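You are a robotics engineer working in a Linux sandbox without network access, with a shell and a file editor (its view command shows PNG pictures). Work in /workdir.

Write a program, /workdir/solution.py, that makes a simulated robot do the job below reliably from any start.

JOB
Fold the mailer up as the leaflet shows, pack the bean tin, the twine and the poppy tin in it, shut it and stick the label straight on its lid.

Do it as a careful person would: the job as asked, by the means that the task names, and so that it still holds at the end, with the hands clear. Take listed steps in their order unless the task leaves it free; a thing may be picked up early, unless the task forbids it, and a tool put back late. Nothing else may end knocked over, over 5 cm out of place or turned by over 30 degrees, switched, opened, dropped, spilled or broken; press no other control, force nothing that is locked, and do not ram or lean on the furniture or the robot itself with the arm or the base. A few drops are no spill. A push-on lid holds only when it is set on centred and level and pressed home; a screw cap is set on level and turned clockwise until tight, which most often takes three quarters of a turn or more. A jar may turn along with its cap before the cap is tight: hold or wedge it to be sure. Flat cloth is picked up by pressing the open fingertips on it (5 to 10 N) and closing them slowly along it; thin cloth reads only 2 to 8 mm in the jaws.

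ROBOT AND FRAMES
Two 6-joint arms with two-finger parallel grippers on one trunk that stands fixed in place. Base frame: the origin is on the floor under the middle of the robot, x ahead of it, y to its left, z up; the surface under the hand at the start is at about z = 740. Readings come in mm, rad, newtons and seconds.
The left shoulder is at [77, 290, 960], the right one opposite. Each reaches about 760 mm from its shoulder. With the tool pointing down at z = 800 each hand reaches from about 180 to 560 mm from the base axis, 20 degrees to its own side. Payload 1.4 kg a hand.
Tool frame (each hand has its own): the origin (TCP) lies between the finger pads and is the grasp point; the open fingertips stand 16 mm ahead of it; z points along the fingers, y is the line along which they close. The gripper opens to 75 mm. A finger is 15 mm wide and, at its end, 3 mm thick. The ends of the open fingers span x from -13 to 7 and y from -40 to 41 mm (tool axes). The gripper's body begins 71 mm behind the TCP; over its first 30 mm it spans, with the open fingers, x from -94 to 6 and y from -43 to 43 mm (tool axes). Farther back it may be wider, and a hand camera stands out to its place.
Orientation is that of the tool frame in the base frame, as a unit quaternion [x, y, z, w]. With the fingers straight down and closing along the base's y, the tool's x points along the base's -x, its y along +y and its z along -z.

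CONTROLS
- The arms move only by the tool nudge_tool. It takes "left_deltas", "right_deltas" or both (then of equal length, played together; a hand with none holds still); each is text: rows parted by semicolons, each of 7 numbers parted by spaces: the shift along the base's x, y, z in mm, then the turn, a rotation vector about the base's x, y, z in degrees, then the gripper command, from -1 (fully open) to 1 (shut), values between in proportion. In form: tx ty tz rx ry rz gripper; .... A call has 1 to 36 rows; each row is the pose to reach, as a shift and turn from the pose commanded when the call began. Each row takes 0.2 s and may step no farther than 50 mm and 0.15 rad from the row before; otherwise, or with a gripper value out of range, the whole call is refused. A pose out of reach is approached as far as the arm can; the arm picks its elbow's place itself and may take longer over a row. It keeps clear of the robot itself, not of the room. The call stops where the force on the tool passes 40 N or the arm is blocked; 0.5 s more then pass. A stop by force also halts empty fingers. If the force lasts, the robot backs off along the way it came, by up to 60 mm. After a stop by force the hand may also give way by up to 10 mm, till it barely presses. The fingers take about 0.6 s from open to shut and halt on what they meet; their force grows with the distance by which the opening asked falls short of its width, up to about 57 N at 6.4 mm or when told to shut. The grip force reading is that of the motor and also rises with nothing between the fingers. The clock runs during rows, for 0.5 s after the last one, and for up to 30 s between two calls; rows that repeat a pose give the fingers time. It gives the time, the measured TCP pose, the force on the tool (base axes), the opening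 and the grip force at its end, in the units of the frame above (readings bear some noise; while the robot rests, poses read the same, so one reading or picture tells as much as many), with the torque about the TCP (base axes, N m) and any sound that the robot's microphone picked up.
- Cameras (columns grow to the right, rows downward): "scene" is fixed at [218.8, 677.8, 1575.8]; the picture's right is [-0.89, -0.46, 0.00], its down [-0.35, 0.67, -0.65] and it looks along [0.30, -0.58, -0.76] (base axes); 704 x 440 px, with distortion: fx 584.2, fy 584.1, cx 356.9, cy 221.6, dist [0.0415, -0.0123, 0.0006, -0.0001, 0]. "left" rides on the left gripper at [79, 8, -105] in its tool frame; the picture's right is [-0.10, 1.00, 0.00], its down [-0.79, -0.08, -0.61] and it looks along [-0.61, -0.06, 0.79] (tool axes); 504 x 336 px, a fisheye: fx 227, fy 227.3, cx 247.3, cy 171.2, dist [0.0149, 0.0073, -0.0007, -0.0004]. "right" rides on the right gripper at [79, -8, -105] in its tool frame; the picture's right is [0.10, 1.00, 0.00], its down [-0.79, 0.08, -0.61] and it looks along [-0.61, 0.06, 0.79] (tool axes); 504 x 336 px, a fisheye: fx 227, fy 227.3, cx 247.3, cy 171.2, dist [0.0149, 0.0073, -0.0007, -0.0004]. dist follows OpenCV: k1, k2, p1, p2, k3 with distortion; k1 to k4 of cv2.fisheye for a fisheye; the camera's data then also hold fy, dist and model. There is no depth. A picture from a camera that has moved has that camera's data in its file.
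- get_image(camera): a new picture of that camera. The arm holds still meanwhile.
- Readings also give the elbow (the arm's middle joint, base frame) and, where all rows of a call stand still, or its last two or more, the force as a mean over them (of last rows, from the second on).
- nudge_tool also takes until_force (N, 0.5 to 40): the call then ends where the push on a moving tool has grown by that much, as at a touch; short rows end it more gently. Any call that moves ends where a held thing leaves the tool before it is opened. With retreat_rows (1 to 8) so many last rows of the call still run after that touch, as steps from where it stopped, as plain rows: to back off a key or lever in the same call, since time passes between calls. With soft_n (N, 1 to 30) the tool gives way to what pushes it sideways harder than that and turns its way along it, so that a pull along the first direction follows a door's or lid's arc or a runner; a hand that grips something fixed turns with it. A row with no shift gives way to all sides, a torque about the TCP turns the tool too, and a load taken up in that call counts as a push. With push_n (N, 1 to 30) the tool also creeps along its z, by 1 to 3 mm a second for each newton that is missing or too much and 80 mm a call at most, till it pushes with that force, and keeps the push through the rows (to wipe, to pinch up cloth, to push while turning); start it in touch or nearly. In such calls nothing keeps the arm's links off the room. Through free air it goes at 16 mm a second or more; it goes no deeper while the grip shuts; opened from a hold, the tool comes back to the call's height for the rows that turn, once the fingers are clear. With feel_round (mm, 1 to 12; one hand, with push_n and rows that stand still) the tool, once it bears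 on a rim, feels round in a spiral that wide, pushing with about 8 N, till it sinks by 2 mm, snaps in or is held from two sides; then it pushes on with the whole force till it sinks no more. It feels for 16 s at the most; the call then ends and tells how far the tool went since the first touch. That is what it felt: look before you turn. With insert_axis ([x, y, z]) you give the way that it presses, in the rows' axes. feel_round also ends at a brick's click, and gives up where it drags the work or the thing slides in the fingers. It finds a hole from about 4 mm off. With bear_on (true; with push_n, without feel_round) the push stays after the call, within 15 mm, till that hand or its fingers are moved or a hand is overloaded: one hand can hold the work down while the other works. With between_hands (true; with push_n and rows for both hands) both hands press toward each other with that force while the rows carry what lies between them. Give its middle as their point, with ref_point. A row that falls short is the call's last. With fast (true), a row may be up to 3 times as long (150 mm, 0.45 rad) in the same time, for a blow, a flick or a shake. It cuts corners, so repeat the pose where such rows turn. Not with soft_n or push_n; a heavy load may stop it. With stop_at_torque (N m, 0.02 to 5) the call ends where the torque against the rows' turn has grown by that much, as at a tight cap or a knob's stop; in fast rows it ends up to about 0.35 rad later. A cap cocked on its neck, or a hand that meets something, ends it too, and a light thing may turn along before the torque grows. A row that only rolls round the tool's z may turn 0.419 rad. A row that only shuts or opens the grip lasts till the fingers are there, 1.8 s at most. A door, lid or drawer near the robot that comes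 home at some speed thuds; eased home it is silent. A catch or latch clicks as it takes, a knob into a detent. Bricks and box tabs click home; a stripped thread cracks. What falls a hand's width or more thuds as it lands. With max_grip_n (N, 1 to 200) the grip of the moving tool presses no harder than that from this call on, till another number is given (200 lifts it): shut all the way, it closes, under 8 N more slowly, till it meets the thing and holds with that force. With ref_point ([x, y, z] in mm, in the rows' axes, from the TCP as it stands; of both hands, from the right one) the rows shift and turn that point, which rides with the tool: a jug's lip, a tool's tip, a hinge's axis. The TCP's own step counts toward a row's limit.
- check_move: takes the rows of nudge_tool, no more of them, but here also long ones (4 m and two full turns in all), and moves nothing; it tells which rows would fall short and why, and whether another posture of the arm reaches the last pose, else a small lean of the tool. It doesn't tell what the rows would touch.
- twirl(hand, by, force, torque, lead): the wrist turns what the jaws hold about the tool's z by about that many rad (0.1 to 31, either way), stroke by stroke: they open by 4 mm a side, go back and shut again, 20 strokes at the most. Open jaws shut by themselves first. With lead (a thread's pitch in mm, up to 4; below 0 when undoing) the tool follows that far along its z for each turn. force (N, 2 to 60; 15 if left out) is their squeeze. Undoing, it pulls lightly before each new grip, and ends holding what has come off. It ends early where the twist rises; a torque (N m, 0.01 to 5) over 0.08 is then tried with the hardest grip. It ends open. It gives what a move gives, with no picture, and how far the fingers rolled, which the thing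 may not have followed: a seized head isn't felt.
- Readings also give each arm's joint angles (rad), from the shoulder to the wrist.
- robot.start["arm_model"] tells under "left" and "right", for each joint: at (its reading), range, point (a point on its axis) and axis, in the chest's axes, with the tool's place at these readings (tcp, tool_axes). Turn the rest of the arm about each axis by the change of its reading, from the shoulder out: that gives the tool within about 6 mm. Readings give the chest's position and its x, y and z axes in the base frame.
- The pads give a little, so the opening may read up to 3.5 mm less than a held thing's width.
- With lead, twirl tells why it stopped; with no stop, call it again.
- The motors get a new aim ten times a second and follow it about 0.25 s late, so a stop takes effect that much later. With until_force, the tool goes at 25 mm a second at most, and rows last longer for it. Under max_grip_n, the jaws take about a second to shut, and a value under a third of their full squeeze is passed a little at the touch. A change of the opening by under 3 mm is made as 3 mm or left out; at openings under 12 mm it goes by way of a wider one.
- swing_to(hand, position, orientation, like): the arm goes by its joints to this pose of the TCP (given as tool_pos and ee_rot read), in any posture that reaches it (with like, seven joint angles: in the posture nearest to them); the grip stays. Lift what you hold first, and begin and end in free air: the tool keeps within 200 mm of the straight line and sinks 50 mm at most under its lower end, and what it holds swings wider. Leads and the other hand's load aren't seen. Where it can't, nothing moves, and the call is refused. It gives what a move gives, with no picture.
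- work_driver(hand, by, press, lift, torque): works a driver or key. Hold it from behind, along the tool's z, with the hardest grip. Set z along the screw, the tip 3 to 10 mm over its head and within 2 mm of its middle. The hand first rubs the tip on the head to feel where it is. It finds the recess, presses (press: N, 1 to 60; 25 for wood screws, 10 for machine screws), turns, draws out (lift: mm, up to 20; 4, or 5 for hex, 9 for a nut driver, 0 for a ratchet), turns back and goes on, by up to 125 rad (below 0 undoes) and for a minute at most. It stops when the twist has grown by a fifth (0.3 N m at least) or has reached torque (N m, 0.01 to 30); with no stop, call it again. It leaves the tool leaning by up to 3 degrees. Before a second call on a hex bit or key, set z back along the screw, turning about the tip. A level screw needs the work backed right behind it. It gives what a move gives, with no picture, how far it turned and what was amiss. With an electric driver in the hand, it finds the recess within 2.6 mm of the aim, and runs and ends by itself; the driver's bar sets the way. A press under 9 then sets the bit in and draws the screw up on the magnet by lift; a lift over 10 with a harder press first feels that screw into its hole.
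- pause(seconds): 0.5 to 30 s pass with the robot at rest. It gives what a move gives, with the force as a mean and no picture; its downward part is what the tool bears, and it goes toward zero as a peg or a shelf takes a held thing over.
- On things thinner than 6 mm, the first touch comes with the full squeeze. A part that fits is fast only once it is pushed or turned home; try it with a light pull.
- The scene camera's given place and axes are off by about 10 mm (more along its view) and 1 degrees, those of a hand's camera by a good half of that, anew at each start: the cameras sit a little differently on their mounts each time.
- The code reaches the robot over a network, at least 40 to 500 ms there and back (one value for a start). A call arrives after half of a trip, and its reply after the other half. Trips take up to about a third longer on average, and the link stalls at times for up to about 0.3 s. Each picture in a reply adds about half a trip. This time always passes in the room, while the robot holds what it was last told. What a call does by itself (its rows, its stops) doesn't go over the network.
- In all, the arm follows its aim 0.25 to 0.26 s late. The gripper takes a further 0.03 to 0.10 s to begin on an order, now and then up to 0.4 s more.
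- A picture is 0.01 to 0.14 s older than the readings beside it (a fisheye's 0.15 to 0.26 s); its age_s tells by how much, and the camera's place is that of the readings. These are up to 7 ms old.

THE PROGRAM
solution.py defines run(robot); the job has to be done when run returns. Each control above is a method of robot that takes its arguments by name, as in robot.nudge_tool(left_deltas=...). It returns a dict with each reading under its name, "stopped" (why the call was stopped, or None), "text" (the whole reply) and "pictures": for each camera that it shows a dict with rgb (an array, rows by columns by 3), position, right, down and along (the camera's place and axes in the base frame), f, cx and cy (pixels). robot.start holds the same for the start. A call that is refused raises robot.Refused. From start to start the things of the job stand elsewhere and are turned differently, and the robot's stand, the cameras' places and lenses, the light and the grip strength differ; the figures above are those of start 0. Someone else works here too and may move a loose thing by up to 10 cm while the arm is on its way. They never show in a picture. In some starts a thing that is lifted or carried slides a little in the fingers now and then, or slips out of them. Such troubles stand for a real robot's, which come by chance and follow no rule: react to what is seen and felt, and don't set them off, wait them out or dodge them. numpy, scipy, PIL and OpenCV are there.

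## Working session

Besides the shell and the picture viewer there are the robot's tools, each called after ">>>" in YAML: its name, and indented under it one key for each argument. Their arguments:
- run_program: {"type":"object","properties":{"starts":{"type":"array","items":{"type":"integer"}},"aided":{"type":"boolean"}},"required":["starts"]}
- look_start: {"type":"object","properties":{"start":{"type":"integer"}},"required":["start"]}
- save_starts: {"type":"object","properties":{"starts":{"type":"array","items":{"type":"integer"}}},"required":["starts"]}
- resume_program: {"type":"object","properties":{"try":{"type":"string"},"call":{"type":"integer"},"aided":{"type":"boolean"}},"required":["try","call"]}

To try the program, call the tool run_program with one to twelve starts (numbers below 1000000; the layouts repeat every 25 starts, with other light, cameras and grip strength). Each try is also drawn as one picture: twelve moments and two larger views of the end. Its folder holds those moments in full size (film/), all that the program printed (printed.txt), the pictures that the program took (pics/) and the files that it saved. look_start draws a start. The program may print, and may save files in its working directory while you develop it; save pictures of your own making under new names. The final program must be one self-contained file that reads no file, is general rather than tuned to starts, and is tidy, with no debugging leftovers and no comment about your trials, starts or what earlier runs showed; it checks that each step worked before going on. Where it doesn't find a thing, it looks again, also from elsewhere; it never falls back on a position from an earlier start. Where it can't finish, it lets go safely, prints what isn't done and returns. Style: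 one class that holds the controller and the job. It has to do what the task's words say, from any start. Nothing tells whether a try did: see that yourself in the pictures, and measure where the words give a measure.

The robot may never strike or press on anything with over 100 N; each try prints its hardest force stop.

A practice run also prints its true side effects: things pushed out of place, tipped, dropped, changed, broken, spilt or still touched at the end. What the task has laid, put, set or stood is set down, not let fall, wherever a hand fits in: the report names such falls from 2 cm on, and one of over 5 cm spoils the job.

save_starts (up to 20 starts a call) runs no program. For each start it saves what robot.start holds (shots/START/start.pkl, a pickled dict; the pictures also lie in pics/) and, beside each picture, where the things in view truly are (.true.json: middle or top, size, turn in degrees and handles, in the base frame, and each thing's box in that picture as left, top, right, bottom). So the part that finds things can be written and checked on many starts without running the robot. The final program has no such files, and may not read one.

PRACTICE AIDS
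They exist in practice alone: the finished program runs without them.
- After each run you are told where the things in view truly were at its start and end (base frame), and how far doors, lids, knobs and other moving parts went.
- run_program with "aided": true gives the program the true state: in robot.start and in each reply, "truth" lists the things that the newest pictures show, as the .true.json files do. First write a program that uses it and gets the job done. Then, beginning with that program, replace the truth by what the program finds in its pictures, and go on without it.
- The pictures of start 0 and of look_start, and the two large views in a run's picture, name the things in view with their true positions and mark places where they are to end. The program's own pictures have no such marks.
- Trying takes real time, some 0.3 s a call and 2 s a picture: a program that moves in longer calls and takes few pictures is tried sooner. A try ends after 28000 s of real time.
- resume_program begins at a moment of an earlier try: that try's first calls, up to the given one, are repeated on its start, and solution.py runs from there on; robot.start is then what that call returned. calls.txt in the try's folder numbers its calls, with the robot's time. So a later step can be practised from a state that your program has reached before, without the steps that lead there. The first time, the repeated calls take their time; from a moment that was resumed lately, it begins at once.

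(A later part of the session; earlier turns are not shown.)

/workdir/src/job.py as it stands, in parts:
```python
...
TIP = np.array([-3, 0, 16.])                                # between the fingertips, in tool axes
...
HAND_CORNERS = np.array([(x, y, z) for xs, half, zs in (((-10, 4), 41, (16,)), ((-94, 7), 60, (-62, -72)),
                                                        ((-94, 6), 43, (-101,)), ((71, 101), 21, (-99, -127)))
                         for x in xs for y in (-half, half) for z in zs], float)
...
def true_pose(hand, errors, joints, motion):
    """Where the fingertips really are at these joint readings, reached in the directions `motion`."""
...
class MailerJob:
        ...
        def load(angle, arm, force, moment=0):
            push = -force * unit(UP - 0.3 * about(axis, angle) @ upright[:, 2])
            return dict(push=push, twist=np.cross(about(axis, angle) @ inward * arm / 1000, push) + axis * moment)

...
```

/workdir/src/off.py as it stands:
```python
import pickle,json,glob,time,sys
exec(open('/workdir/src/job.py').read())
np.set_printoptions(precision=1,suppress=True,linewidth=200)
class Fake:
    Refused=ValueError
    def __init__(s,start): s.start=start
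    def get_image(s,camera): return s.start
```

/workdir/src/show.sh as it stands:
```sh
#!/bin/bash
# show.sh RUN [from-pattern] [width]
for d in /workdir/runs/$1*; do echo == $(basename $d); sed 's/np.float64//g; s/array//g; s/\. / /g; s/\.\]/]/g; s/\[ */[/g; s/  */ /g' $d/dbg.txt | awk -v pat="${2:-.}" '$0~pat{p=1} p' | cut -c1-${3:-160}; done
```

View /tmp/a.png

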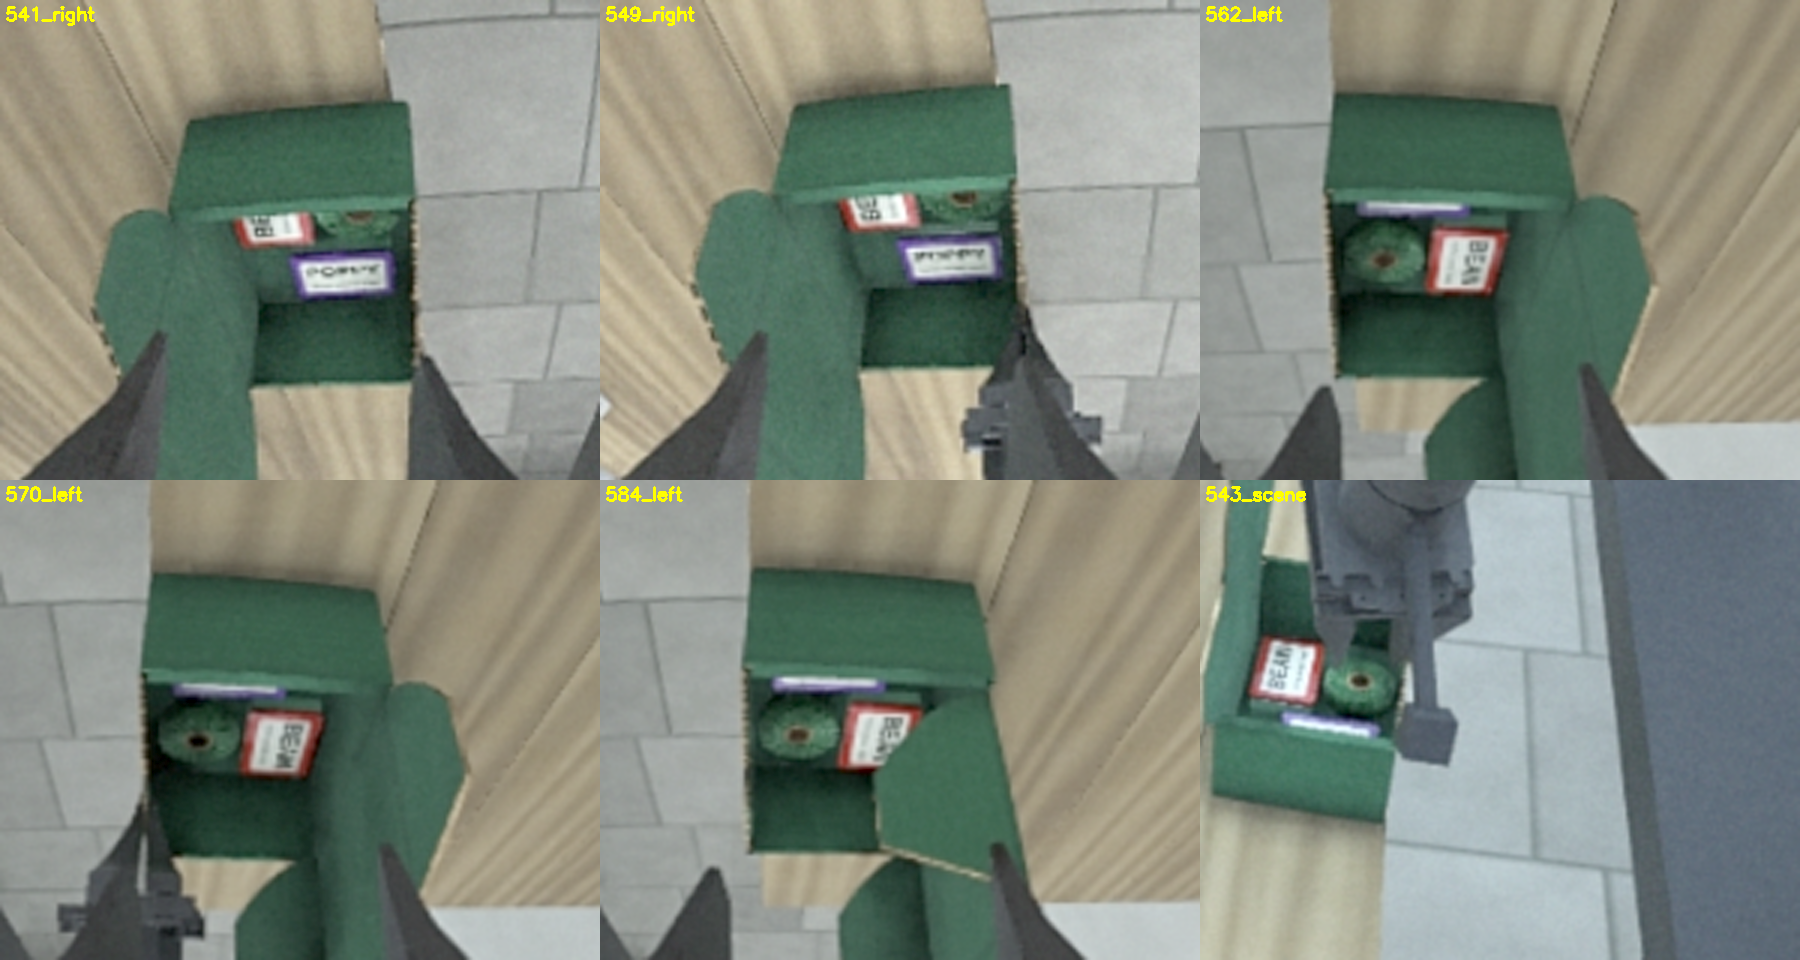

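```bash
cd /workdir/src; ./show.sh 094_start11 'MARK prepare' 220 | grep -v spot | tail -22; grep -c . ../runs/094_start*/dbg.txt; grep -h "SETBACK\|LOOK FAILED" ../runs/094_start*/dbg.txt | cut -c1-200; grep  ">>" ../runs/094_start*/dbg.txt | grep -v "click\|left the tool" | cut -c9-220 | head -30
```

```text
 >> 403 ['right hand out of reach, approached as far as the arm can: row 1 (row 1: the arm would meet the other arm; short by 26.0 mm and 0.0 rad)']
 >> 404 ['right hand out of reach, approached as far as the arm can: row 1 (row 1: the arm would meet the other arm; short by 25.0 mm and 0.0 rad)']
 >> 405 ['right hand out of reach, approached as far as the arm can: row 1 (row 1: the arm would meet the other arm; short by 26.0 mm and 0.0 rad)']
 >> 406 ['right hand out of reach, approached as far as the arm can: row 1 (row 1: the arm would meet the other arm; short by 27.0 mm and 0.0 rad)']
 >> 407 ['right hand out of reach, approached as far as the arm can: row 1 (row 1: the arm would meet the other arm; short by 25.0 mm and 0.0 rad)']
 >> 408 ['right hand out of reach, approached as far as the arm can: row 1 (row 1: the arm would meet the other arm; short by 26.0 mm and 0.0 rad)']
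 >> 409 ['right hand out of reach, approached as far as the arm can: row 1 (row 1: the arm would meet the other arm; short by 25.0 mm and 0.0 rad)']
409 rise r [-28 -92 34] err [1 1 -1] op 0 x=359 y=8 tilt=0
SETBACK Refused: it found no way there; nothing moved ['carry_out', 'break_creases', 'bring', 'until', 'drag', 'look', 'look', 'fly', 'travel', 'swing', 'g', 'call', '_answer']
 >> 414 ['right hand out of reach, approached as far as the arm can: row 2 (row 2: the arm would meet the other arm; short by 13.0 mm and 0.0 rad)']
 >> 415 ['right hand out of reach, approached as far as the arm can: row 1 (row 1: the arm would meet the other arm; short by 37.0 mm and 0.017 rad)']
 >> 416 ['right hand out of reach, approached as far as the arm can: row 1 (row 1: the arm would meet the other arm; short by 30.0 mm and 0.0 rad)']
 >> 417 ['right hand out of reach, approached as far as the arm can: row 1 (row 1: the arm would meet the other arm; short by 30.0 mm and 0.0 rad)']
 >> 418 ['right hand out of reach, approached as far as the arm can: row 1 (row 1: the arm would meet the other arm; short by 31.0 mm and 0.0 rad)']
 >> 419 ['right hand out of reach, approached as far as the arm can: row 1 (row 1: the arm would meet the other arm; short by 30.0 mm and 0.0 rad)']
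 >> 420 ['right hand out of reach, approached as far as the arm can: row 1 (row 1: the arm would meet the other arm; short by 29.0 mm and 0.0 rad)']
 >> 421 ['right hand out of reach, approached as far as the arm can: row 1 (row 1: the arm would meet the other arm; short by 30.0 mm and 0.0 rad)']
 >> 422 ['right hand out of reach, approached as far as the arm can: row 1 (row 1: the arm would meet the other arm; short by 29.0 mm and 0.0 rad)']
 >> 423 ['right hand out of reach, approached as far as the arm can: row 1 (row 1: the arm would meet the other arm; short by 29.0 mm and 0.0 rad)']
 >> 424 ['right hand out of reach, approached as far as the arm can: row 1 (row 1: the arm would meet the other arm; short by 29.0 mm and 0.0 rad)']
 >> 425 ['right hand out of reach, approached as far as the arm can: row 1 (row 1: the arm would meet the other arm; short by 29.0 mm and 0.0 rad)']
END 425 real 624
../runs/094_start0/dbg.txt:216
../runs/094_start1/dbg.txt:212
../runs/094_start10/dbg.txt:212
../runs/094_start11/dbg.txt:143
../runs/094_start4/dbg.txt:206
../runs/094_start5/dbg.txt:363
../runs/094_start6/dbg.txt:344
../runs/094_start9/dbg.txt:196
SETBACK Refused: it found no way there; nothing moved ['carry_out', 'break_creases', 'bring', 'until', 'drag', 'look', 'look', 'fly', 'travel', 'swing', 'g', 'call', '_answer']
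SETBACK Refused: it found no way there; nothing moved ['carry_out', 'break_creases', 'bring', 'until', 'drag', 'look', 'look', 'fly', 'travel', 'swing', 'g', 'call', '_answer']
SETBACK RuntimeError: the lid does not stay shut ['carry_out', 'shut', 'until']
SETBACK RuntimeError: the lid does not stay shut ['carry_out', 'shut', 'until']
SETBACK RuntimeError: the lid does not stay shut ['carry_out', 'shut', 'until']
SETBACK RuntimeError: the lid does not stay shut ['carry_out', 'shut', 'until']
094_start1/dbg.txt:   >> 447 ['left hand out of reach, approached as far as the arm can: row 2 (row 2: the arm would meet the other arm; short by 3.0 mm and 0.017 rad)']
094_start11/dbg.txt:   >> 312 ['right hand out of reach, approached as far as the arm can: row 9 (row 9: the arm would meet the other arm; short by 36.0 mm and 0.035 rad)']
094_start11/dbg.txt:   >> 313 ['right hand out of reach, approached as far as the arm can: row 1 (row 1: the arm would meet the other arm; short by 37.0 mm and 0.035 rad)']
094_start11/dbg.txt:   >> 314 ['right hand out of reach, approached as far as the arm can: row 1 (row 1: the arm would meet the other arm; short by 28.0 mm and 0.017 rad)']
094_start11/dbg.txt:   >> 315 ['right hand out of reach, approached as far as the arm can: row 1 (row 1: the arm would meet the other arm; short by 27.0 mm and 0.017 rad)']
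094_start11/dbg.txt:   >> 316 ['right hand out of reach, approached as far as the arm can: row 1 (row 1: the arm would meet the other arm; short by 26.0 mm and 0.017 rad)']
094_start11/dbg.txt:   >> 317 ['right hand out of reach, approached as far as the arm can: row 1 (row 1: the arm would meet the other arm; short by 26.0 mm and 0.017 rad)']
094_start11/dbg.txt:   >> 318 ['right hand out of reach, approached as far as the arm can: row 1 (row 1: the arm would meet the other arm; short by 24.0 mm and 0.017 rad)']
094_start11/dbg.txt:   >> 319 ['right hand out of reach, approached as far as the arm can: row 1 (row 1: the arm would meet the other arm; short by 26.0 mm and 0.017 rad)']
094_start11/dbg.txt:   >> 320 ['right hand out of reach, approached as far as the arm can: row 1 (row 1: the arm would meet the other arm; short by 25.0 mm and 0.017 rad)']
094_start11/dbg.txt:   >> 321 ['right hand out of reach, approached as far as the arm can: row 1 (row 1: the arm would meet the other arm; short by 24.0 mm and 0.017 rad)']
094_start11/dbg.txt:   >> 322 ['right hand out of reach, approached as far as the arm can: row 1 (row 1: the arm would meet the other arm; short by 25.0 mm and 0.017 rad)']
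094_start11/dbg.txt:   >> 323 ['right hand out of reach, approached as far as the arm can: row 1 (row 1: the arm would meet the other arm; short by 25.0 mm and 0.017 rad)']
094_start11/dbg.txt:   >> 324 ['right hand out of reach, approached as far as the arm can: row 1 (row 1: the arm would meet the other arm; short by 24.0 mm and 0.017 rad)']
094_start11/dbg.txt:   >> 325 ['right hand out of reach, approached as far as the arm can: row 1 (row 1: the arm would meet the other arm; short by 23.0 mm and 0.017 rad)']
094_start11/dbg.txt:   >> 334 ['right hand out of reach, approached as far as the arm can: row 10 (row 10: the arm would meet the other arm; short by 31.0 mm and 0.0 rad)']
094_start11/dbg.txt:   >> 335 ['right hand out of reach, approached as far as the arm can: row 1 (row 1: the arm would meet the other arm; short by 31.0 mm and 0.0 rad)']
094_start11/dbg.txt:   >> 336 ['right hand out of reach, approached as far as the arm can: row 1 (row 1: the arm would meet the other arm; short by 26.0 mm and 0.0 rad)']
094_start11/dbg.txt:   >> 337 ['right hand out of reach, approached as far as the arm can: row 1 (row 1: the arm would meet the other arm; short by 43.0 mm and 0.0 rad)']
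094_start11/dbg.txt:   >> 338 ['right hand out of reach, approached as far as the arm can: row 1 (row 1: the arm would meet the other arm; short by 29.0 mm and 0.0 rad)']
094_start11/dbg.txt:   >> 339 ['right hand out of reach, approached as far as the arm can: row 1 (row 1: the arm would meet the other arm; short by 27.0 mm and 0.0 rad)']
094_start11/dbg.txt:   >> 340 ['right hand out of reach, approached as far as the arm can: row 1 (row 1: the arm would meet the other arm; short by 27.0 mm and 0.0 rad)']
094_start11/dbg.txt:   >> 341 ['right hand out of reach, approached as far as the arm can: row 1 (row 1: the arm would meet the other arm; short by 28.0 mm and 0.0 rad)']
094_start11/dbg.txt:   >> 342 ['right hand out of reach, approached as far as the arm can: row 1 (row 1: the arm would meet the other arm; short by 27.0 mm and 0.0 rad)']
094_start11/dbg.txt:   >> 343 ['right hand out of reach, approached as far as the arm can: row 1 (row 1: the arm would meet the other arm; short by 25.0 mm and 0.0 rad)']
094_start11/dbg.txt:   >> 344 ['right hand out of reach, approached as far as the arm can: row 1 (row 1: the arm would meet the other arm; short by 26.0 mm and 0.0 rad)']
094_start11/dbg.txt:   >> 345 ['right hand out of reach, approached as far as the arm can: row 1 (row 1: the arm would meet the other arm; short by 26.0 mm and 0.0 rad)']
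094_start11/dbg.txt:   >> 346 ['right hand out of reach, approached as far as the arm can: row 1 (row 1: the arm would meet the other arm; short by 27.0 mm and 0.0 rad)']
094_start11/dbg.txt:   >> 347 ['right hand out of reach, approached as far as the arm can: row 1 (row 1: the arm would meet the other arm; short by 25.0 mm and 0.0 rad)']
094_start11/dbg.txt:   >> 369 ['right hand out of reach, approached as far as the arm can: row 8 (row 8: the arm would meet the other arm; short by 33.0 mm and 0.017 rad)']
```

```bash
cd /workdir/src; cat p9_end.py p8_label.py
```

```text
    # ------------------------------------------------------------ the job

    def stages(self):
        return [('making room', self.prepare), ('breaking the creases', self.break_creases),
                ('the front wall', self.raise_front_wall), ('the back wall', self.raise_back_wall),
                ('the ears', self.fold_ears), ('the right wall', self.roll_right_wall), ('the left wall', self.roll_left_wall),
                ('packing', self.pack), ('the wings', self.fold_wings), ('shutting the lid', self.shut),
                ('laying the label', self.stick_label), ('pressing the label on', self.press_label)]

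    def withdraw(self):
        """Set down what is carried, open both hands and take them up."""
        self.holder = None
        for hand in HANDS:
            try:
                if hand == 'right' and self.carried and self.holding():
                    self.rise(hand, 130)
                    self.set_aside()
                self.glide(hand, dict(load=NO_PUSH, rows=2), dict(gap=max(self.opening(hand), 40), rows=4), max_grip_n=200)
                self.rise(hand, 200)
            except (RuntimeError, self.robot.Refused) as trouble:
                print(f'The {hand} hand could not withdraw: {trouble}')
        self.carried = None

    def take_stock(self):
        """After a setback, see how the mailer stands now."""
        self.fly('left', *HIGH_VIEW)
        self.look('right', HIGH_VIEW, {'front': (0, 100), 'back': (0, 100)})

    def carry_out(self, name, stage):
        """Run a stage, and after a setback once more; False if it stays undone."""
        for attempt in range(2):
            try:
                if attempt and stage != self.prepare:
                    self.take_stock()
                stage()
                return True
            except (RuntimeError, ValueError, self.robot.Refused) as trouble:
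                print(f'Setback in {name}: {trouble}.')
                self.withdraw()
        return False

    def work(self):
        stages = self.stages()
        while stages and self.carry_out(*stages[0]):
            del stages[0]
        if stages:
            print(f'Not done: {", ".join(name for name, _ in stages)}.')


def run(robot):
    MailerJob(robot).work()

    # ------------------------------------------------------------ the label

    def label_grip(self, corner, roll, pitch):
        """Fingertips and tool axes for pinching the left (1) or right (-1) corner of the label's free edge."""
        label = self.things['label']
        frame = yawed(label.yaw)
        return label.place + frame @ (CORNER * [1, corner, 1]) + (FEEDER_HEIGHT + 1) * UP, frame @ pitched(pitch) @ leaning((0, 0, roll))

    def plan_label_grip(self):
        """The corner, roll and pitch that the left arm has most room for."""
        def merit(choice):
            (corner, roll, pitch), frame = choice, yawed(self.things['label'].yaw)
            tip, turn = self.label_grip(*choice)
            places = [tip + frame @ offset - turn @ TIP for offset in ((-26, 0, 50), (-24, 0, 3), (0, 0, 0), (3, -40 * corner, 110))]
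            room = min(inverse('left', place, turn)[1] - (clear_of_trunk(place, turn)[0] - place)[0] / 50 for place in places)
            return min(room, 0.15) - (62 - pitch) / 200 + 0.01 * corner - roll / 3000

        return max(((corner, roll, pitch) for corner in (1, -1) for roll in (-90, 90) for pitch in (62, 54, 46, 38, 30)), key=merit)

    def turn_mailer(self, corner, roll):
        """Turn the shut mailer clockwise, by one end of its front wall, till the left wrist can lay the label square on it."""
        def within_range():
            point = self.waypoint('left', label_arc(3, corner), pitched(62) @ leaning((0, 0, roll)))
            return reach_margin('left', point['tip'], point['turn']) > 0.1

        def push(attempt):
            start, share = np.array([-WALL_X - 6, 76, 22]), 0.4 if attempt else 1
            end = start + 125 * share * level(14)
            self.fly('left', start + [-25, 0, 120], (20, 8, -70), 0)
            self.move('left', step(start + [-25, 0, 40], pace=20), step(start - [11, 0, 0]), step(start, push=(2, 0, 0), pace=4),
                      step(end, pace=6), wait(3), step(end + [-28, 12, 8], push=NO_PUSH), step(end + [-50, 22, 120], pace=20))
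            self.state[:2] += 88 * share * level(self.angle('yaw') - 5)[:2]
            self.expect({'yaw': self.angle('yaw') - 28 * share})
            self.park('left')
            self.look('right')

        self.until('the shut mailer cannot be turned', within_range, push)

    def approach_label(self):
        """Stand over the label till the hand's camera confirms its place; gives the grip."""
        for _ in range(4):
            before, grip = self.things['label'], self.plan_label_grip()
            self.turn_mailer(*grip[:2])
            tip, turn = self.label_grip(*grip)
            self.travel('left', tip + yawed(before.yaw) @ [-10, 0, 110], turn, 30)
            seen = self.spot(self.see('left'), 'label')
            if seen and np.linalg.norm(seen.place - before.place) < 12 and abs(seen.yaw - before.yaw) < 6:
                return grip
            self.go_aside('left')
            self.find('label')
            if np.linalg.norm(self.things['label'].place - before.place) < 5:
                self.travel('left', tip + yawed(before.yaw) @ [-10, 0, 110], turn, 30)
                return grip
        raise RuntimeError('the label does not show clearly')

    def peel_label(self, corner, roll, pitch):
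        """Pinch a corner and peel it up and inward."""
        hand, frame = 'left', yawed(self.things['label'].yaw)
        tip, turn = self.label_grip(corner, roll, pitch)
        self.glide(hand, dict(tip=tip + frame @ [-26, 0, 50], pace=15), dict(tip=tip + frame @ [-24, 0, 3], pace=8), dict(rows=2))
        tip = tip - 0.5 * (self.pose(hand)[0] - self.arms[hand].goal[0])
        self.glide(hand, dict(tip=tip, pace=4), dict(rows=2), dict(gap=0, rows=6), max_grip_n=30)
        tip = self.pose(hand)[0]
        self.glide(hand, *(one for up, inward in PEEL for one in (dict(tip=tip + frame @ [3, -inward * corner, up], pace=5), dict(rows=3))))

    def label_on_lid(self):
        """Place and yaw of the label in the mailer's frame, judged by its far edge; None if there is no label."""
        self.look('right', LABEL_VIEW)
        view, (origin, axes) = self.see('right'), self.site('left')
        rows, columns = np.nonzero(colour_of(view, 'label')[0])
        x, y = axes[:2, :2].T @ (onto_level(view, sight_lines(view, np.c_[columns, rows]), TABLE + LID_HEIGHT) - origin[:2]).T
        far = (x > 12) & (x < WALL_X + 2) & (np.abs(y) < 88)
        if far.sum() < 200:
            return None
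        x, y = x[far], y[far]
        middle = np.percentile(y, [1, 99]).mean()
        places = np.linspace(-40, 40, 11)
        edge = np.array([x[np.abs(y - middle - place) < 4].max(initial=0) for place in places])
        slope, distance = theilslopes(edge, places)[:2]
        return Record(place=np.array([distance - LABEL_LENGTH / 2, middle + 30 * slope, 0]), yaw=-np.degrees(np.arctan(slope)))

    def lay_label(self, corner, roll):
        """Touch the far edge down, square the label by sight and lower it; False if the fingers prove empty.

        The glue holds on to the lower finger, so the other hand pins the label while the fingers draw out.
        """
        def held(angle, back=0, **more):
            return step(shift + turn @ (label_arc(angle, corner) - [back, 0, 0]), turn @ pitched(62) @ leaning((0, 0, roll)),
                        pace=4, **more)

        shift, turn, lower = np.zeros(3), np.eye(3), 7 * np.sign(roll)
        self.fly('left', held(45)['at'] + 30 * UP, held(45)['lean'])
        self.look('right')
        self.move('left', *(one for angle in (45, 38, 30, 22, 15) for one in (held(angle), wait(3))))
        for _ in range(3):
            seen = self.label_on_lid()
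            if seen is None:
                self.rise('left', 200)
                return False
            if abs(seen.yaw) < 1.5 and np.linalg.norm(seen.place) < 6:
                break
            back = yawed(-np.clip(seen.yaw, -12, 12))
            shift, turn = back @ (shift - seen.place), back @ turn
            self.move('left', held(15, rows=4), wait(3))
        self.move('left', held(8), wait(3), held(3), wait(3))
        self.fly('right', (28, -6, 135), (-10, 30, -90), 0)
        self.move('right', step((28, -6, 88)), step((28, -6, 76), pace=4))
        self.bear_down('right', 10)
        self.move('left', held(3, gap=14, finger=lower, rows=4), max_grip_n=200)
        self.move('left', *(one for back in (6, 12, 20, 30, 42) for one in (held(3, back, finger=lower), wait(3))),
                  step(held(3, 42)['at'] + [0, 15, 60]))
        self.move('right', step(push=NO_PUSH, rows=2), step((28, -6, 100)))
        return True

    def tap(self, places, force):
        self.move('right', *(one for x, y in places for one in (
            step((x, y, 88), (5, 15, -30), pace=15), step((x, y, 74)), step(push=(0, 0, -force), rows=2),
            step((x - 3, y, 88), push=NO_PUSH, rows=2))))

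    def press_label(self):
        """Press the label on all over and the lid home once more, and check both."""
        def press_lid(attempt):
            self.fly('right', (-42, 0, 125), (5, 15, -30), 0)
            self.tap([(-42, 0)], 12 + 4 * attempt)
            self.rise('right', 160)
            self.look('right', HIGH_VIEW, {'lid': (50, 92)})

        self.park('left')
        self.look('right')
        self.fly('right', (30, 44, 125), (5, 15, -30), 0)
        for x in (30, 0, -30):
            self.tap([(x, y) for y in (44, 22, 0, -22, -44)], 5)
        press_lid(0)
        self.until('the lid does not stay shut', lambda: self.angle('lid') > 78, press_lid)
        seen = self.label_on_lid()
        self.fly('right', *HIGH_VIEW)
        if seen is None or abs(seen.yaw) > 5:
            raise RuntimeError('the label is not straight on the lid')

    def stick_label(self):
        def fetch():
            self.go_aside('left')
            self.find('label')
            self.park('left')
            self.look('right')
            corner, roll, pitch = self.approach_label()
            self.peel_label(corner, roll, pitch)
            return self.lay_label(corner, roll)

        if not any(fetch() for _ in range(3)):
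            raise RuntimeError('the label does not come off its backing')
```

```bash
cd /workdir/src; ./show.sh 094_start11 'MARK prepare' 200 | grep -v "row 1 (row" | grep -v spot | head -40; sed -n 1,215p p6_fold.py
```

```text
== 094_start11
MARK prepare call 178 real 256
182 LOOK r 607 0.98 | off: | 
194 grip r [-100 71 -1] err [-7 -1 -1] op 70 F [-4 2 22] 
198 look r [-12 177 172] err [3 2 2] op 75 front=17 y=6
201 LOOK r 594 0.98 front=17 | off: | 
208 grip r [-3 216 -1] err [-1 2 -3] op 70 F [-2 1 20] x=366 y=4
213 look r [-13 176 172] err [2 1 2] op 75 Rinner=22 x=363
216 LOOK r 600 0.98 Rinner=21 | off: | 
224 grip l [-2 218 1] err [0 7 -2] op 67 F [-5 2 21] 
225 grip l [-2 219 1] err [0 9 -2] op 66 F [-4 6 22] 
233 look l [-15 177 172] err [0 2 2] op 75 Linner=22
236 LOOK l 634 0.99 Linner=20 | off: | 
248 look r [-17 172 175] err [-2 -3 5] op 75 x=361
251 LOOK r 609 0.98 back=-0 base=0 | off: | 
259 grip r [101 121 -3] err [3 -2 -3] op 65 F [6 -3 15] Rbe=2
266 look r [-15 172 177] err [0 -3 7] op 75 y=6
269 LOOK r 611 0.99 back=0 base=1 | off: | 
277 grip r [98 120 -3] err [5 -2 -3] op 70 F [8 -4 15] back=2
278 grip r [98 120 -2] err [7 -2 -3] op 70 F [7 -4 16] Rbe=4
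279 grip r [98 120 -2] err [9 -2 -2] op 70 F [8 -2 14] 
280 grip r [100 120 -1] err [13 -2 -1] op 65 F [5 -0 14] 
283 grip r [98 119 -3] err [6 -1 -4] op 72 F [9 -2 14] 
284 grip r [98 119 -2] err [8 -1 -4] op 72 F [8 -3 14] 
285 grip r [98 120 -2] err [10 -0 -3] op 71 F [7 -2 14] 
286 grip r [98 120 -2] err [12 -1 -3] op 71 F [8 -3 14] 
290 look r [-16 171 177] err [-1 -4 7] op 75 x=359
293 LOOK r 611 0.98 back=0 base=1 | off: | 
301 grip r [99 121 -2] err [5 -2 -3] op 68 F [8 -3 15] yaw=2
302 grip r [99 121 -2] err [6 -2 -2] op 68 F [8 -2 14] 
303 grip r [99 121 -2] err [8 -2 -2] op 68 F [8 -2 15] 
304 grip r [99 121 -1] err [10 -2 -1] op 67 F [6 -1 13] back=4
308 look r [-13 172 174] err [2 -3 4] op 75 x=361 tilt=16
311 LOOK r 592 0.97 back=15 base=16 | off: x-3 | 
 >> 312 ['right hand out of reach, approached as far as the arm can: row 9 (row 9: the arm would meet the other arm; short by 36.0 mm and 0.035 rad)']
313 drag r [-25 -83 109] err [15 27 16] op 0 back=17
333 LOOK r 605 0.98 base=17 | off: x-4 | 
 >> 334 ['right hand out of reach, approached as far as the arm can: row 10 (row 10: the arm would meet the other arm; short by 31.0 mm and 0.0 rad)']
335 drag r [-26 -87 107] err [14 23 14] op 0 
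353 rise r [-41 -70 107] err [3 -3 8] op 0 tilt=18
    # ------------------------------------------------------------ making room

    def prepare(self):
        """Calibrate, find everything, clear the goods away and bring the blank before the robot."""
        self.survey_table(self.calibrate({'right': 11, 'left': 10}))
        for name in (*GOODS, 'label'):
            self.find(name)
        self.feeder_side = self.footprint('label')[:, 1].min()
        self.work_x = min(392, self.table.near + 112) if self.table.near > 235 else min(375, self.table.far - 328)
        self.work_y = np.clip(self.feeder_side - 285, -60, 0)
        swept = [np.add(HAND_ROOM, [x, self.work_y]) for x in (self.work_x, 400)]
        for state in np.linspace(self.state, flat_state(self.work_x, self.work_y, 0), 12):
            swept += panel_outlines(state)
        self.park('left')
        self.clear_away(swept)
        self.rise('right', 150)
        self.look('right', LOW_VIEW)
        self.bring(self.work_x, self.work_y)
        self.survey_table(self.calibrate({'right': 12, 'left': 13}))
        self.fly('left', *HIGH_VIEW)

    def plan_drag(self, x, y):
        """Where a fingertip on the card has to start and end; friction under the card decides how it turns."""
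        origin, axes = self.site('left')
        flat = self.angle('back') < 8
        centre, spin = np.array([62 if self.angle('back') < 45 else 20, 0, 0]), -wrapped(self.angle('yaw'))
        wanted = np.r_[([x, y, 0] + centre - origin - axes @ centre)[:2], 250 * np.radians(spin)]
        spots = [(along, across, 3) for along in (-40, 0, 40) for across in range(-220, 151, 30) if abs(across) < 165 or self.angle('right inner') < 8]
        spots = spots + [(along, across, 3) for along in (100, 170) for across in (-60, 0)] if flat else [spot for spot in spots if spot[0] < -20]
        plans = []
        for spot in spots:
            lever = np.cross(UP, yawed(spin / 2) @ axes @ (spot - centre))[:2]
            rate = lever / (lever @ lever + 180 ** 2)
            response = np.vstack([np.eye(2) - np.outer(lever, rate), 250 * rate])
            slide = np.linalg.lstsq(response, wanted, rcond=None)[0]
            start = origin + axes @ spot
            end = start + np.r_[slide + 6 * unit(slide), 0]
            pitch, turn = reaching('right', [start + 60 * UP, end + 60 * UP])
            state, turned = self.state.copy(), np.degrees(rate @ slide)
            state[:2], state[5] = (end + yawed(turned) @ (origin - start))[:2], state[5] + turned
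            jam = max(0, np.vstack(panel_outlines(state))[:, 0].max() - self.table.far) if flat else 0
            if min(start[0], end[0]) > max(280, self.table.near + 25):
                plans.append((np.linalg.norm(response @ slide - wanted) + pitch + 3 * jam, len(plans), start, end, turn, state))
        return min(plans)[2:]

    def near(self, x, y, slack):
        """Whether the mailer lies at this place, square to the robot, within (mm, mm, degrees)."""
        return bool(np.all(np.abs([self.angle('x') - x, self.angle('y') - y, wrapped(self.angle('yaw'))]) < slack))

    def bring(self, x, y):
        """Slide the unfolded mailer to a place."""
        def drag(_):
            start, end, turn, state = self.plan_drag(x, y)
            spin = state[5] - self.state[5]
            turn = yawed(-spin / 2) @ turn
            self.travel('right', start + 90 * UP, turn, 0)
            self.glide('right', dict(tip=start + 9 * UP, pace=20), dict(tip=start, pace=4))
            self.slide('right', end, yawed(spin) @ turn, 11)
            self.rise('right', 100)
            self.state = state
            self.look('right', LOW_VIEW, {'base': (0, 28)} if self.angle('back') > 8 else None)

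        self.until('the mailer cannot be brought into place', lambda: self.near(x, y, (9, 16, 3.5)), drag, 7)

    def carry(self, hand, x, y, yaw, press):
        """Move the mailer along with the hand that is on it."""
        tip, turn = self.arms[hand].goal
        spin = np.clip(wrapped(yaw - self.angle('yaw')), -40, 40)
        goal = np.r_[x, y, self.angle('z')] + yawed(spin) @ (tip - self.state[:3])
        way = unit(goal - tip)
        self.glide(hand, dict(load=(0.35 * way - UP) * press, rows=2), dict(tip=goal + 3 * way, turn=yawed(spin) @ turn, pace=12),
                   dict(tip=goal, load=-press * UP, rows=2))
        self.expect(dict(x=x, y=y, yaw=self.angle('yaw') + spin))

    # ------------------------------------------------------------ breaking the creases

    def prise(self, hand, edge, inward, lean, top, length, spare):
        """Turn a flat panel up with one finger outside its free edge and the other pressing on its crease."""
        inward, edge, upright = np.r_[inward, 0.], np.r_[edge, 0.], leaning(lean)
        axis, half = np.cross(UP, inward), FULL_GAP / 2

        def load(angle, arm, force, moment=0):
            push = -force * unit(UP - 0.3 * about(axis, angle) @ upright[:, 2])
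            return dict(push=push, twist=np.cross(about(axis, angle) @ inward * arm / 1000, push) + axis * moment)

        def turned(foot, arm, angle, **more):
            """The hand tilted about a point on its closing line, `arm` inward of its middle."""
            return step(foot - about(axis, angle) @ inward * arm, about(axis, angle) @ upright, **more)

        def tilt():
            closing = self.site(hand)[1].T @ self.pose(hand)[1][:, 1]
            return -np.degrees(np.arcsin(closing[2] * np.sign(closing @ inward)))

        def closing_line(arm):
            return self.where(hand) + about(axis, tilt()) @ inward * arm

        def grip():
            """Stand on the outer finger, tilt till the inner one bears too, and close till the edge is caught."""
            arm, slope = -self.opening(hand) / 2, -4.5
            foot = closing_line(arm)
            self.anchor(hand, turned=True)
            self.move(hand, turned(foot, arm, -6, **load(0, -30, 14), rows=4),
                      turned(foot, -half, slope, **load(0, -15, 20), gap=FULL_GAP, rows=4))
            for aim, bearing, gap in PRISE_STEPS:
                slope += np.clip(aim - tilt(), 0.2, 1.5)
                self.move(hand, turned(foot + inward * (FULL_GAP - gap) / 2, -half, slope, **load(0, bearing, 20), rows=2),
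                          step(gap=gap), max_grip_n=14)
                if self.reading[hand + '_grip_force'] > 9:
                    return

        overhangs = self.waypoint(hand, edge)['tip'][0] < self.table.near - 4
        foot, arm = (edge + inward * 70, half) if overhangs else (edge - inward * spare, -half)
        self.fly(hand, turned(foot, arm, -9)['at'] + 70 * UP, about(axis, -9) @ upright, FULL_GAP)
        self.move(hand, turned(foot + 22 * UP, arm, -9), turned(foot + 12 * UP, arm, -9, pace=4))
        foot -= 0.8 * (closing_line(arm) - foot) * [1, 1, 0]
        self.move(hand, turned(foot - 3 * UP, arm, -9, pace=3))
        if overhangs:
            self.anchor(hand, turned=True)
            self.move(hand, step(**load(0, half, 18), rows=2), step(gap=52, rows=2), max_grip_n=14)
        else:
            grip()
            if self.opening(hand) < length - 3.5:
                grip()
        start, gap = tilt(), self.opening(hand)
        self.anchor(hand, turned=True)
        arm = max(gap, length) - gap / 2
        foot = closing_line(arm)
        self.move(hand, turned(foot, arm, start, **load(start, 0.7 * arm, 17), gap=max(0, gap - 15), rows=3),
                  *(turned(foot, arm, angle, **load(angle, arm, 17 - angle / 20, 0.15), rows=2 if angle == 3 else 1)
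                    for angle in (3, *np.linspace(8, top, int(top / 5.5)))), wait(2), max_grip_n=12)
        self.move(hand, step(gap=FULL_GAP), max_grip_n=200)
        self.move(hand, step(push=NO_PUSH, rows=2), turned(foot + 22 * UP, arm, top - 8), turned(foot + 110 * UP, arm, 0, pace=25))

    def break_crease(self, hand, crease, edge, inward, lean, top, length):
        def act(attempt):
            if not self.near(self.work_x, self.work_y, (22, 26, 7)):
                self.park('left')
                self.bring(self.work_x, self.work_y)
            self.fly(OTHER[hand], *HIGH_VIEW)
            self.prise(hand, edge, inward, lean, top, length, (5, 8, 3)[attempt % 3])
            self.look(hand, LOW_VIEW, {crease: (-4, 40), **({'base': (0, 28)} if crease == 'back' else {})})

        self.until(f'the {crease} crease is not broken', lambda: self.angle(crease) > 9, act, 8)

    def break_creases(self):
        """Lift the edges off the table a little, so that a finger can get under them."""
        self.look('right', LOW_VIEW)
        self.break_crease('right', 'front', (-134.3, 70), (1, 0), (0, 10, -90), 45, 73)
        for hand in ('right', 'left'):
            self.break_crease(hand, hand + ' inner', (0, STRIP_END), (0, -1), (14, 0, 0), 50, 70.5)
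        self.break_crease('right', 'back', (131.4, 123), (-1, 0), (0, -5, -90), 62, 70)
        self.bring(np.clip(self.angle('x'), 372, 390), self.work_y)

    # ------------------------------------------------------------ front and back walls

    def behind_back_wall(self, angle, radius, off, lean, push=1., slide=0., y=62):
        """The step that puts the fingertips behind the back wall or the lid, this far from the bottom crease."""
        turn, shift = panel('back', back=angle)
        return step(turn @ [WALL_X + radius, y, -off] + shift, lean, push=turn @ [-slide, 0, push], pace=20)

    def reach_behind_lid(self, hand):
        """Bring the fingertips behind the tuck flap; gives the angle at which they stand."""
        if self.angle('back') < 50:
            self.fly(hand, (200, 250, 150), (25, 45, 0), 0)
            self.move(hand, step((262, 135, 62), (30, 62, 0), pace=25), step((270, 110, 42), (30, 65, 0)), step((274, 62, 38)))
            return 0
        self.fly(hand, (30, 230, 220), (15, 45, 0), 0)
        self.move(hand, self.behind_back_wall(50, 215, 25, (20, 55, 10), 0, y=150),
                  self.behind_back_wall(50, 215, 25, (20, 66, 10), 0))
        return 50

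    def fold_back_wall(self, attempt):
        """Card springs back by half, so the wall is pressed nearly flat on the base."""
        hand, behind = 'right', self.behind_back_wall
        start = self.reach_behind_lid(hand)
        self.move(hand, *(one for angle, off, lean in BACK_SWEEP if angle > start for one in (behind(angle, 215, off, lean), wait(2))))
        self.move(hand, *(one for values in BACK_PRESS for one in (behind(*values), wait(3))))
        self.move(hand, behind(*BACK_PRESS[-1][:4], BACK_PRESS[-1][4] + 2 * attempt), wait(5 + 5 * attempt))
        self.move(hand, *(behind(*values) for values in BACK_RELEASE), step((120, 170, 260), (15, 45, 0), pace=25))
        self.expect({'back': 86, 'base': 0, 'left back_ear': -20, 'right back_ear': -20})
        self.look(hand, HIGH_VIEW, {'back': (0, 100), 'lid': (-10, 30)})

    def fold_front_wall(self, attempt):
        """Hook the wall with one finger and fold it well past upright."""
        hand, y, lean = 'right', 15, (np.interp(self.angle('x'), [345, 360], [4, 12]), 28, -82)

        def hooked(angle, share=1.):
            gap = np.interp(angle, [30, 75], [FULL_GAP, 42])
            at = (on_panel('front', [-134.3, y, 0], front=angle) + [4, 0, -17] if angle < 80
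                  else on_panel('front', [-119, y, -1.5], front=angle))
            push = (panel('front', front=angle)[0][:, 2] * np.interp(angle, [100, 140], [2.2, 3.2 + attempt])
                    + [np.interp(angle, [40, 80], [1.5, 0]), 0, 0])
            return step(at, (np.interp(angle, [75, 115], [lean[0], 22]), *lean[1:]), gap=gap, finger=-gap / 2, push=share * push)

        start = self.angle('front') if self.angle('front') > 40 else 0
        self.fly(hand, (-90, 150, 200), (10, 20, -70), FULL_GAP)
        if start:
            self.fly(hand, (-135, y, 110), lean, finger=-37.5)
            self.move(hand, step((-135, y, 45), finger=-37.5))
        else:
            self.fly(hand, (-145, y, 70), lean, finger=-37.5)
            self.move(hand, step((-145, y, 15), finger=-37.5), step((-145, y, 5), finger=-37.5, pace=4), wait(2),
                      step((-128, y, 5), finger=-37.5, push=(2.5, 0, 0), rows=4), wait(2))
        self.move(hand, *(one for angle in (30, 45, 60, 75, 95, 115, 130) if angle > start - 15
                          for one in (hooked(angle), wait(3))), wait(10))
        self.move(hand, *(hooked(angle, 0) for angle in (115, 100, 85)), step((-112, y, 55), lean, gap=60, finger=-30),
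                  step((-115, y, 110), finger=-30, pace=20))
        self.fly(hand, (-90, 150, 200), (10, 20, -70))
        self.expect({'front': 66})
        self.look(hand, HIGH_VIEW, {'front': (0, 100)})

    def raise_front_wall(self):
        """The other hand holds the base in line with the push; anywhere else the mailer would turn about it."""
        self.hold_down('left', (32, 20), (-18, 24, -90), 14, 0, 85)
        self.expect({'base': 0})
```

```bash
cd /workdir/src; cat pr.py; python3 - <<'E'
import pickle,sys,glob,numpy as np
exec(open('/workdir/src/off.py').read())
for s,(a,b) in {4:(610,611),0:(632,633),10:(602,603)}.items():
    A,B=[pickle.load(open(f'/workdir/runs/094_start{s}/st/{k}.pkl','rb')) for k in (a,b)]
    ja,jb=A['arms']['left'].joints,B['arms']['left'].joints
    print(s,ja,jb,A['arms']['left'].astray, A['state'][[0,1,5]])
    for j in np.linspace(ja,jb,7):
        p,R=true_pose('left',A['calibration'][:42],j,np.zeros(6)); c=(HAND_CORNERS-TIP)@R.T+p
        print('   ',np.round(p),np.round(R[:,2],2),'lowest',np.round(c[c[:,2].argmin()]))
E
for s in 0 1 4 5 6 9 10; do echo -n "$s: "; ./show.sh 094_start$s 'MARK prepare' 200 | awk '/MARK shut|MARK fold_wings/{exit} /LOOK/{ $1="";$2="";$3="";$4="";$5=""; sub(/\|.*/,""); gsub(/ +/," "); printf "%s;",$0} /MARK/{printf "\n     "}'; echo; done
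```

```text
import re,sys,glob
for f in sorted(glob.glob('/workdir/runs/%s*/dbg.txt'%sys.argv[1])):
    out=''
    for l in open(f):
        if l.startswith('-----'): out+='\n'+l.strip()[6:]+': '
        elif ' grip ' in l: out+=re.search(r'op (\d+)',l)[1]+' '
        elif ' prise ' in l and 'tilt' in l and abs(float(re.search(r'tilt (\S+)',l)[1]))>11: out+='| '+l[l.index('op '):].strip()[:70].replace('tilt','t')+' ' if 'op 7' not in l or '=' in l else ''
        elif '>>' in l: out+=' STOP'+l[25:75]
        elif 'Error' in l: out+=l
    print(f,re.sub(r'F \[[^]]*\] ','',out))
4 [-0.9  0.2  2.1  0.7  0.5  0.1] [ 0.5  0.4  2.2 -0.6  1.5  1.5] False [470.3 -43.1 -32.5]
    [356. 433. 935.] [ 0.7 -0.5 -0.5] lowest [343. 449. 898.]
    [398. 387. 903.] [ 0.6 -0.5 -0.6] lowest [383. 407. 870.]
    [440. 333. 881.] [ 0.6 -0.5 -0.7] lowest [414. 345. 850.]
    [477. 265. 868.] [ 0.6 -0.4 -0.7] lowest [451. 279. 839.]
    [502. 184. 868.] [ 0.6 -0.4 -0.7] lowest [477. 197. 837.]
    [507.  93. 880.] [ 0.7 -0.4 -0.6] lowest [485. 103. 846.]
    [487.  -1. 903.] [ 0.8 -0.5 -0.5] lowest [467.   3. 867.]
0 [-0.5  0.6  1.7  0.   0.7  0.9] [ 0.5  0.3  2.3 -0.6  1.5  1.5] False [460.1 -42.8 -33.5]
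    [574. 416. 934.] [ 0.8 -0.4 -0.5] lowest [554. 418. 897.]
    [588. 338. 921.] [ 0.8 -0.4 -0.5] lowest [567. 342. 886.]
    [590. 261. 911.] [ 0.7 -0.4 -0.5] lowest [568. 266. 876.]
    [579. 186. 905.] [ 0.7 -0.4 -0.5] lowest [557. 192. 870.]
    [555. 116. 901.] [ 0.7 -0.4 -0.5] lowest [534. 122. 866.]
    [521.  53. 901.] [ 0.7 -0.5 -0.5] lowest [500.  59. 865.]
    [477.  -1. 903.] [ 0.7 -0.5 -0.5] lowest [457.   3. 867.]
10 [-0.1  0.3  2.3 -0.4  1.6 -1.6] [ 1.2  0.3  2.2 -0.   2.5 -0.8] False [370.2 -18.7  -1.3]
    [554. 407. 928.] [ 0.9  0.2 -0.5] lowest [534. 410. 892.]
    [552. 328. 914.] [ 0.8  0.1 -0.5] lowest [530. 330. 879.]
    [535. 252. 904.] [ 0.8  0.1 -0.6] lowest [512. 254. 870.]
    [506. 182. 898.] [ 0.8  0.1 -0.6] lowest [482. 186. 864.]
    [466. 121. 896.] [ 0.8  0.1 -0.6] lowest [443. 126. 861.]
    [417.  68. 897.] [ 0.8  0.  -0.5] lowest [396.  75. 862.]
    [363.  25. 903.] [ 0.9 -0.  -0.5] lowest [343.  19. 867.]
0: 
      ; front=22 ; Rinner=19 ; Linner=21 ; back=1 base=3 ; back=16 base=17 ;
      back=16 ; front=73 ;
      back=17 ; back=86 lid=-1 ;
      front=91 ; Lfe=86 front=91 ; Lbe=98 back=76 ; front=74 ; front=91 ; Rfe=85 front=90 ; Rbe=96 back=59 ;
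      Router=5 Rinner=16 back=59 ; Router=11 Rinner=17 back=59 ; Router=40 Rinner=30 back=59 ; back=86 lid=2 ;
      front=90 ; front=90 ; ; Louter=42 Linner=25 back=89 ; front=90 ;
      ; ; ;
      ; front=90 ; front=90 Rwing=96 lid=-0 ; front=90 ; front=90 Lwing=89 lid=0 ;
1: 
      ; front=16 ; Rinner=19 ; Linner=21 ; back=2 base=2 ; back=2 base=3 ; back=16 base=17 ; base=0 ;
      back=18 ; front=71 ;
      back=20 ; back=87 lid=-2 ;
      front=91 ; ; Lfe=87 front=88 ; Lbe=93 back=70 ; front=71 ; front=90 ; Rfe=87 front=90 ; Rbe=94 back=59 ;
      Router=39 Rinner=31 back=59 ; back=86 lid=2 ;
      front=90 ; front=90 ; ; Louter=43 Linner=24 back=89 ; front=90 ;
      ; ; ;
      ; front=90 ; front=90 Rwing=88 lid=1 ; front=90 ; front=90 Lwing=92 lid=1 ;
4: 
      ; front=18 ; Rinner=21 ; Linner=19 ; back=14 base=14 ; base=-0 ;
      back=16 ; front=74 ;
      back=17 ; back=87 lid=-0 ;
      front=91 ; Lfe=85 front=92 ; Lbe=95 back=74 ; front=74 ; front=90 ; Rfe=84 front=90 ; Rbe=93 back=59 ;
      Router=40 Rinner=32 back=59 ; back=86 lid=2 ;
      front=90 ; front=90 ; ; Louter=42 Linner=25 back=89 ; front=90 ;
      ; ; ;
      ; front=90 ; front=90 Rwing=88 lid=0 ; front=90 ; front=90 Lwing=95 lid=0 ;
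5: 
      ; front=17 ; Rinner=17 ; Linner=20 ; back=2 base=3 ; back=4 base=5 ; back=2 base=2 ; back=16 base=16 ; base=0 ;
      back=17 ; front=75 ;
      back=19 ; back=89 lid=-3 ;
      front=92 ; Lfe=86 front=91 ; Lbe=101 back=77 ; front=75 ; front=90 ; Rfe=86 front=90 ; Rbe=96 back=60 ;
      Router=41 Rinner=30 back=61 ; back=88 lid=3 ;
      front=90 ; front=90 ; ; Louter=42 Linner=26 back=89 ; front=90 ;
      ; ; ;
      ; front=90 ; front=90 Rwing=91 lid=0 ; front=90 ; front=90 Lwing=92 lid=1 ;
6: 
      ; front=24 ; Rinner=19 ; Linner=21 ; back=2 base=3 ; back=16 base=16 ;
      back=17 ; front=75 ;
      back=19 ; back=86 lid=-2 ;
      front=91 ; Lfe=83 front=92 ; Lbe=98 back=72 ; front=75 ; front=90 ; Rfe=84 front=90 ; Rbe=96 back=59 ;
      Router=40 Rinner=30 back=59 ; back=85 lid=2 ;
      front=90 ; front=90 ; ; Louter=42 Linner=26 back=89 ; front=90 ;
      ; ; ;
      ; front=90 ; front=90 Rwing=83 lid=0 ; front=90 ; front=90 Lwing=91 lid=1 ;
9: 
      ; front=18 ; Rinner=18 ; Linner=20 ; back=14 base=14 ;
      back=15 ; front=73 ;
      back=16 ; back=87 lid=-2 ;
      front=90 ; ; Lfe=88 front=89 ; Lbe=98 back=76 ; front=73 ; front=90 ; Rfe=87 front=89 ; Rbe=93 back=59 ;
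      Router=40 Rinner=30 back=59 ; back=86 lid=3 ;
      front=90 ; front=90 ; ; Louter=41 Linner=26 back=89 ; front=90 ;
      ; ; ;
      ; front=90 ; front=90 Rwing=90 lid=2 ; front=90 ; front=90 Lwing=95 lid=1 ;
10: 
      ; front=21 ; Rinner=16 ; Linner=19 ; back=2 base=2 ; back=2 base=2 ; back=17 base=0 ;
      back=17 ; front=72 ;
      back=17 ; back=86 lid=-2 ;
      front=91 ; Lfe=87 front=95 ; Lbe=95 back=63 ; front=74 ; front=90 ; Rfe=85 front=90 ; Rbe=92 back=59 ;
      Router=40 Rinner=31 back=59 ; back=85 lid=2 ;
      front=90 ; front=90 ; Louter=40 Linner=26 back=89 ; front=90 ;
      ; ; ;
      ; front=90 ; front=90 Rwing=90 lid=-1 ; front=90 ; front=90 Lwing=89 lid=0 ;
```

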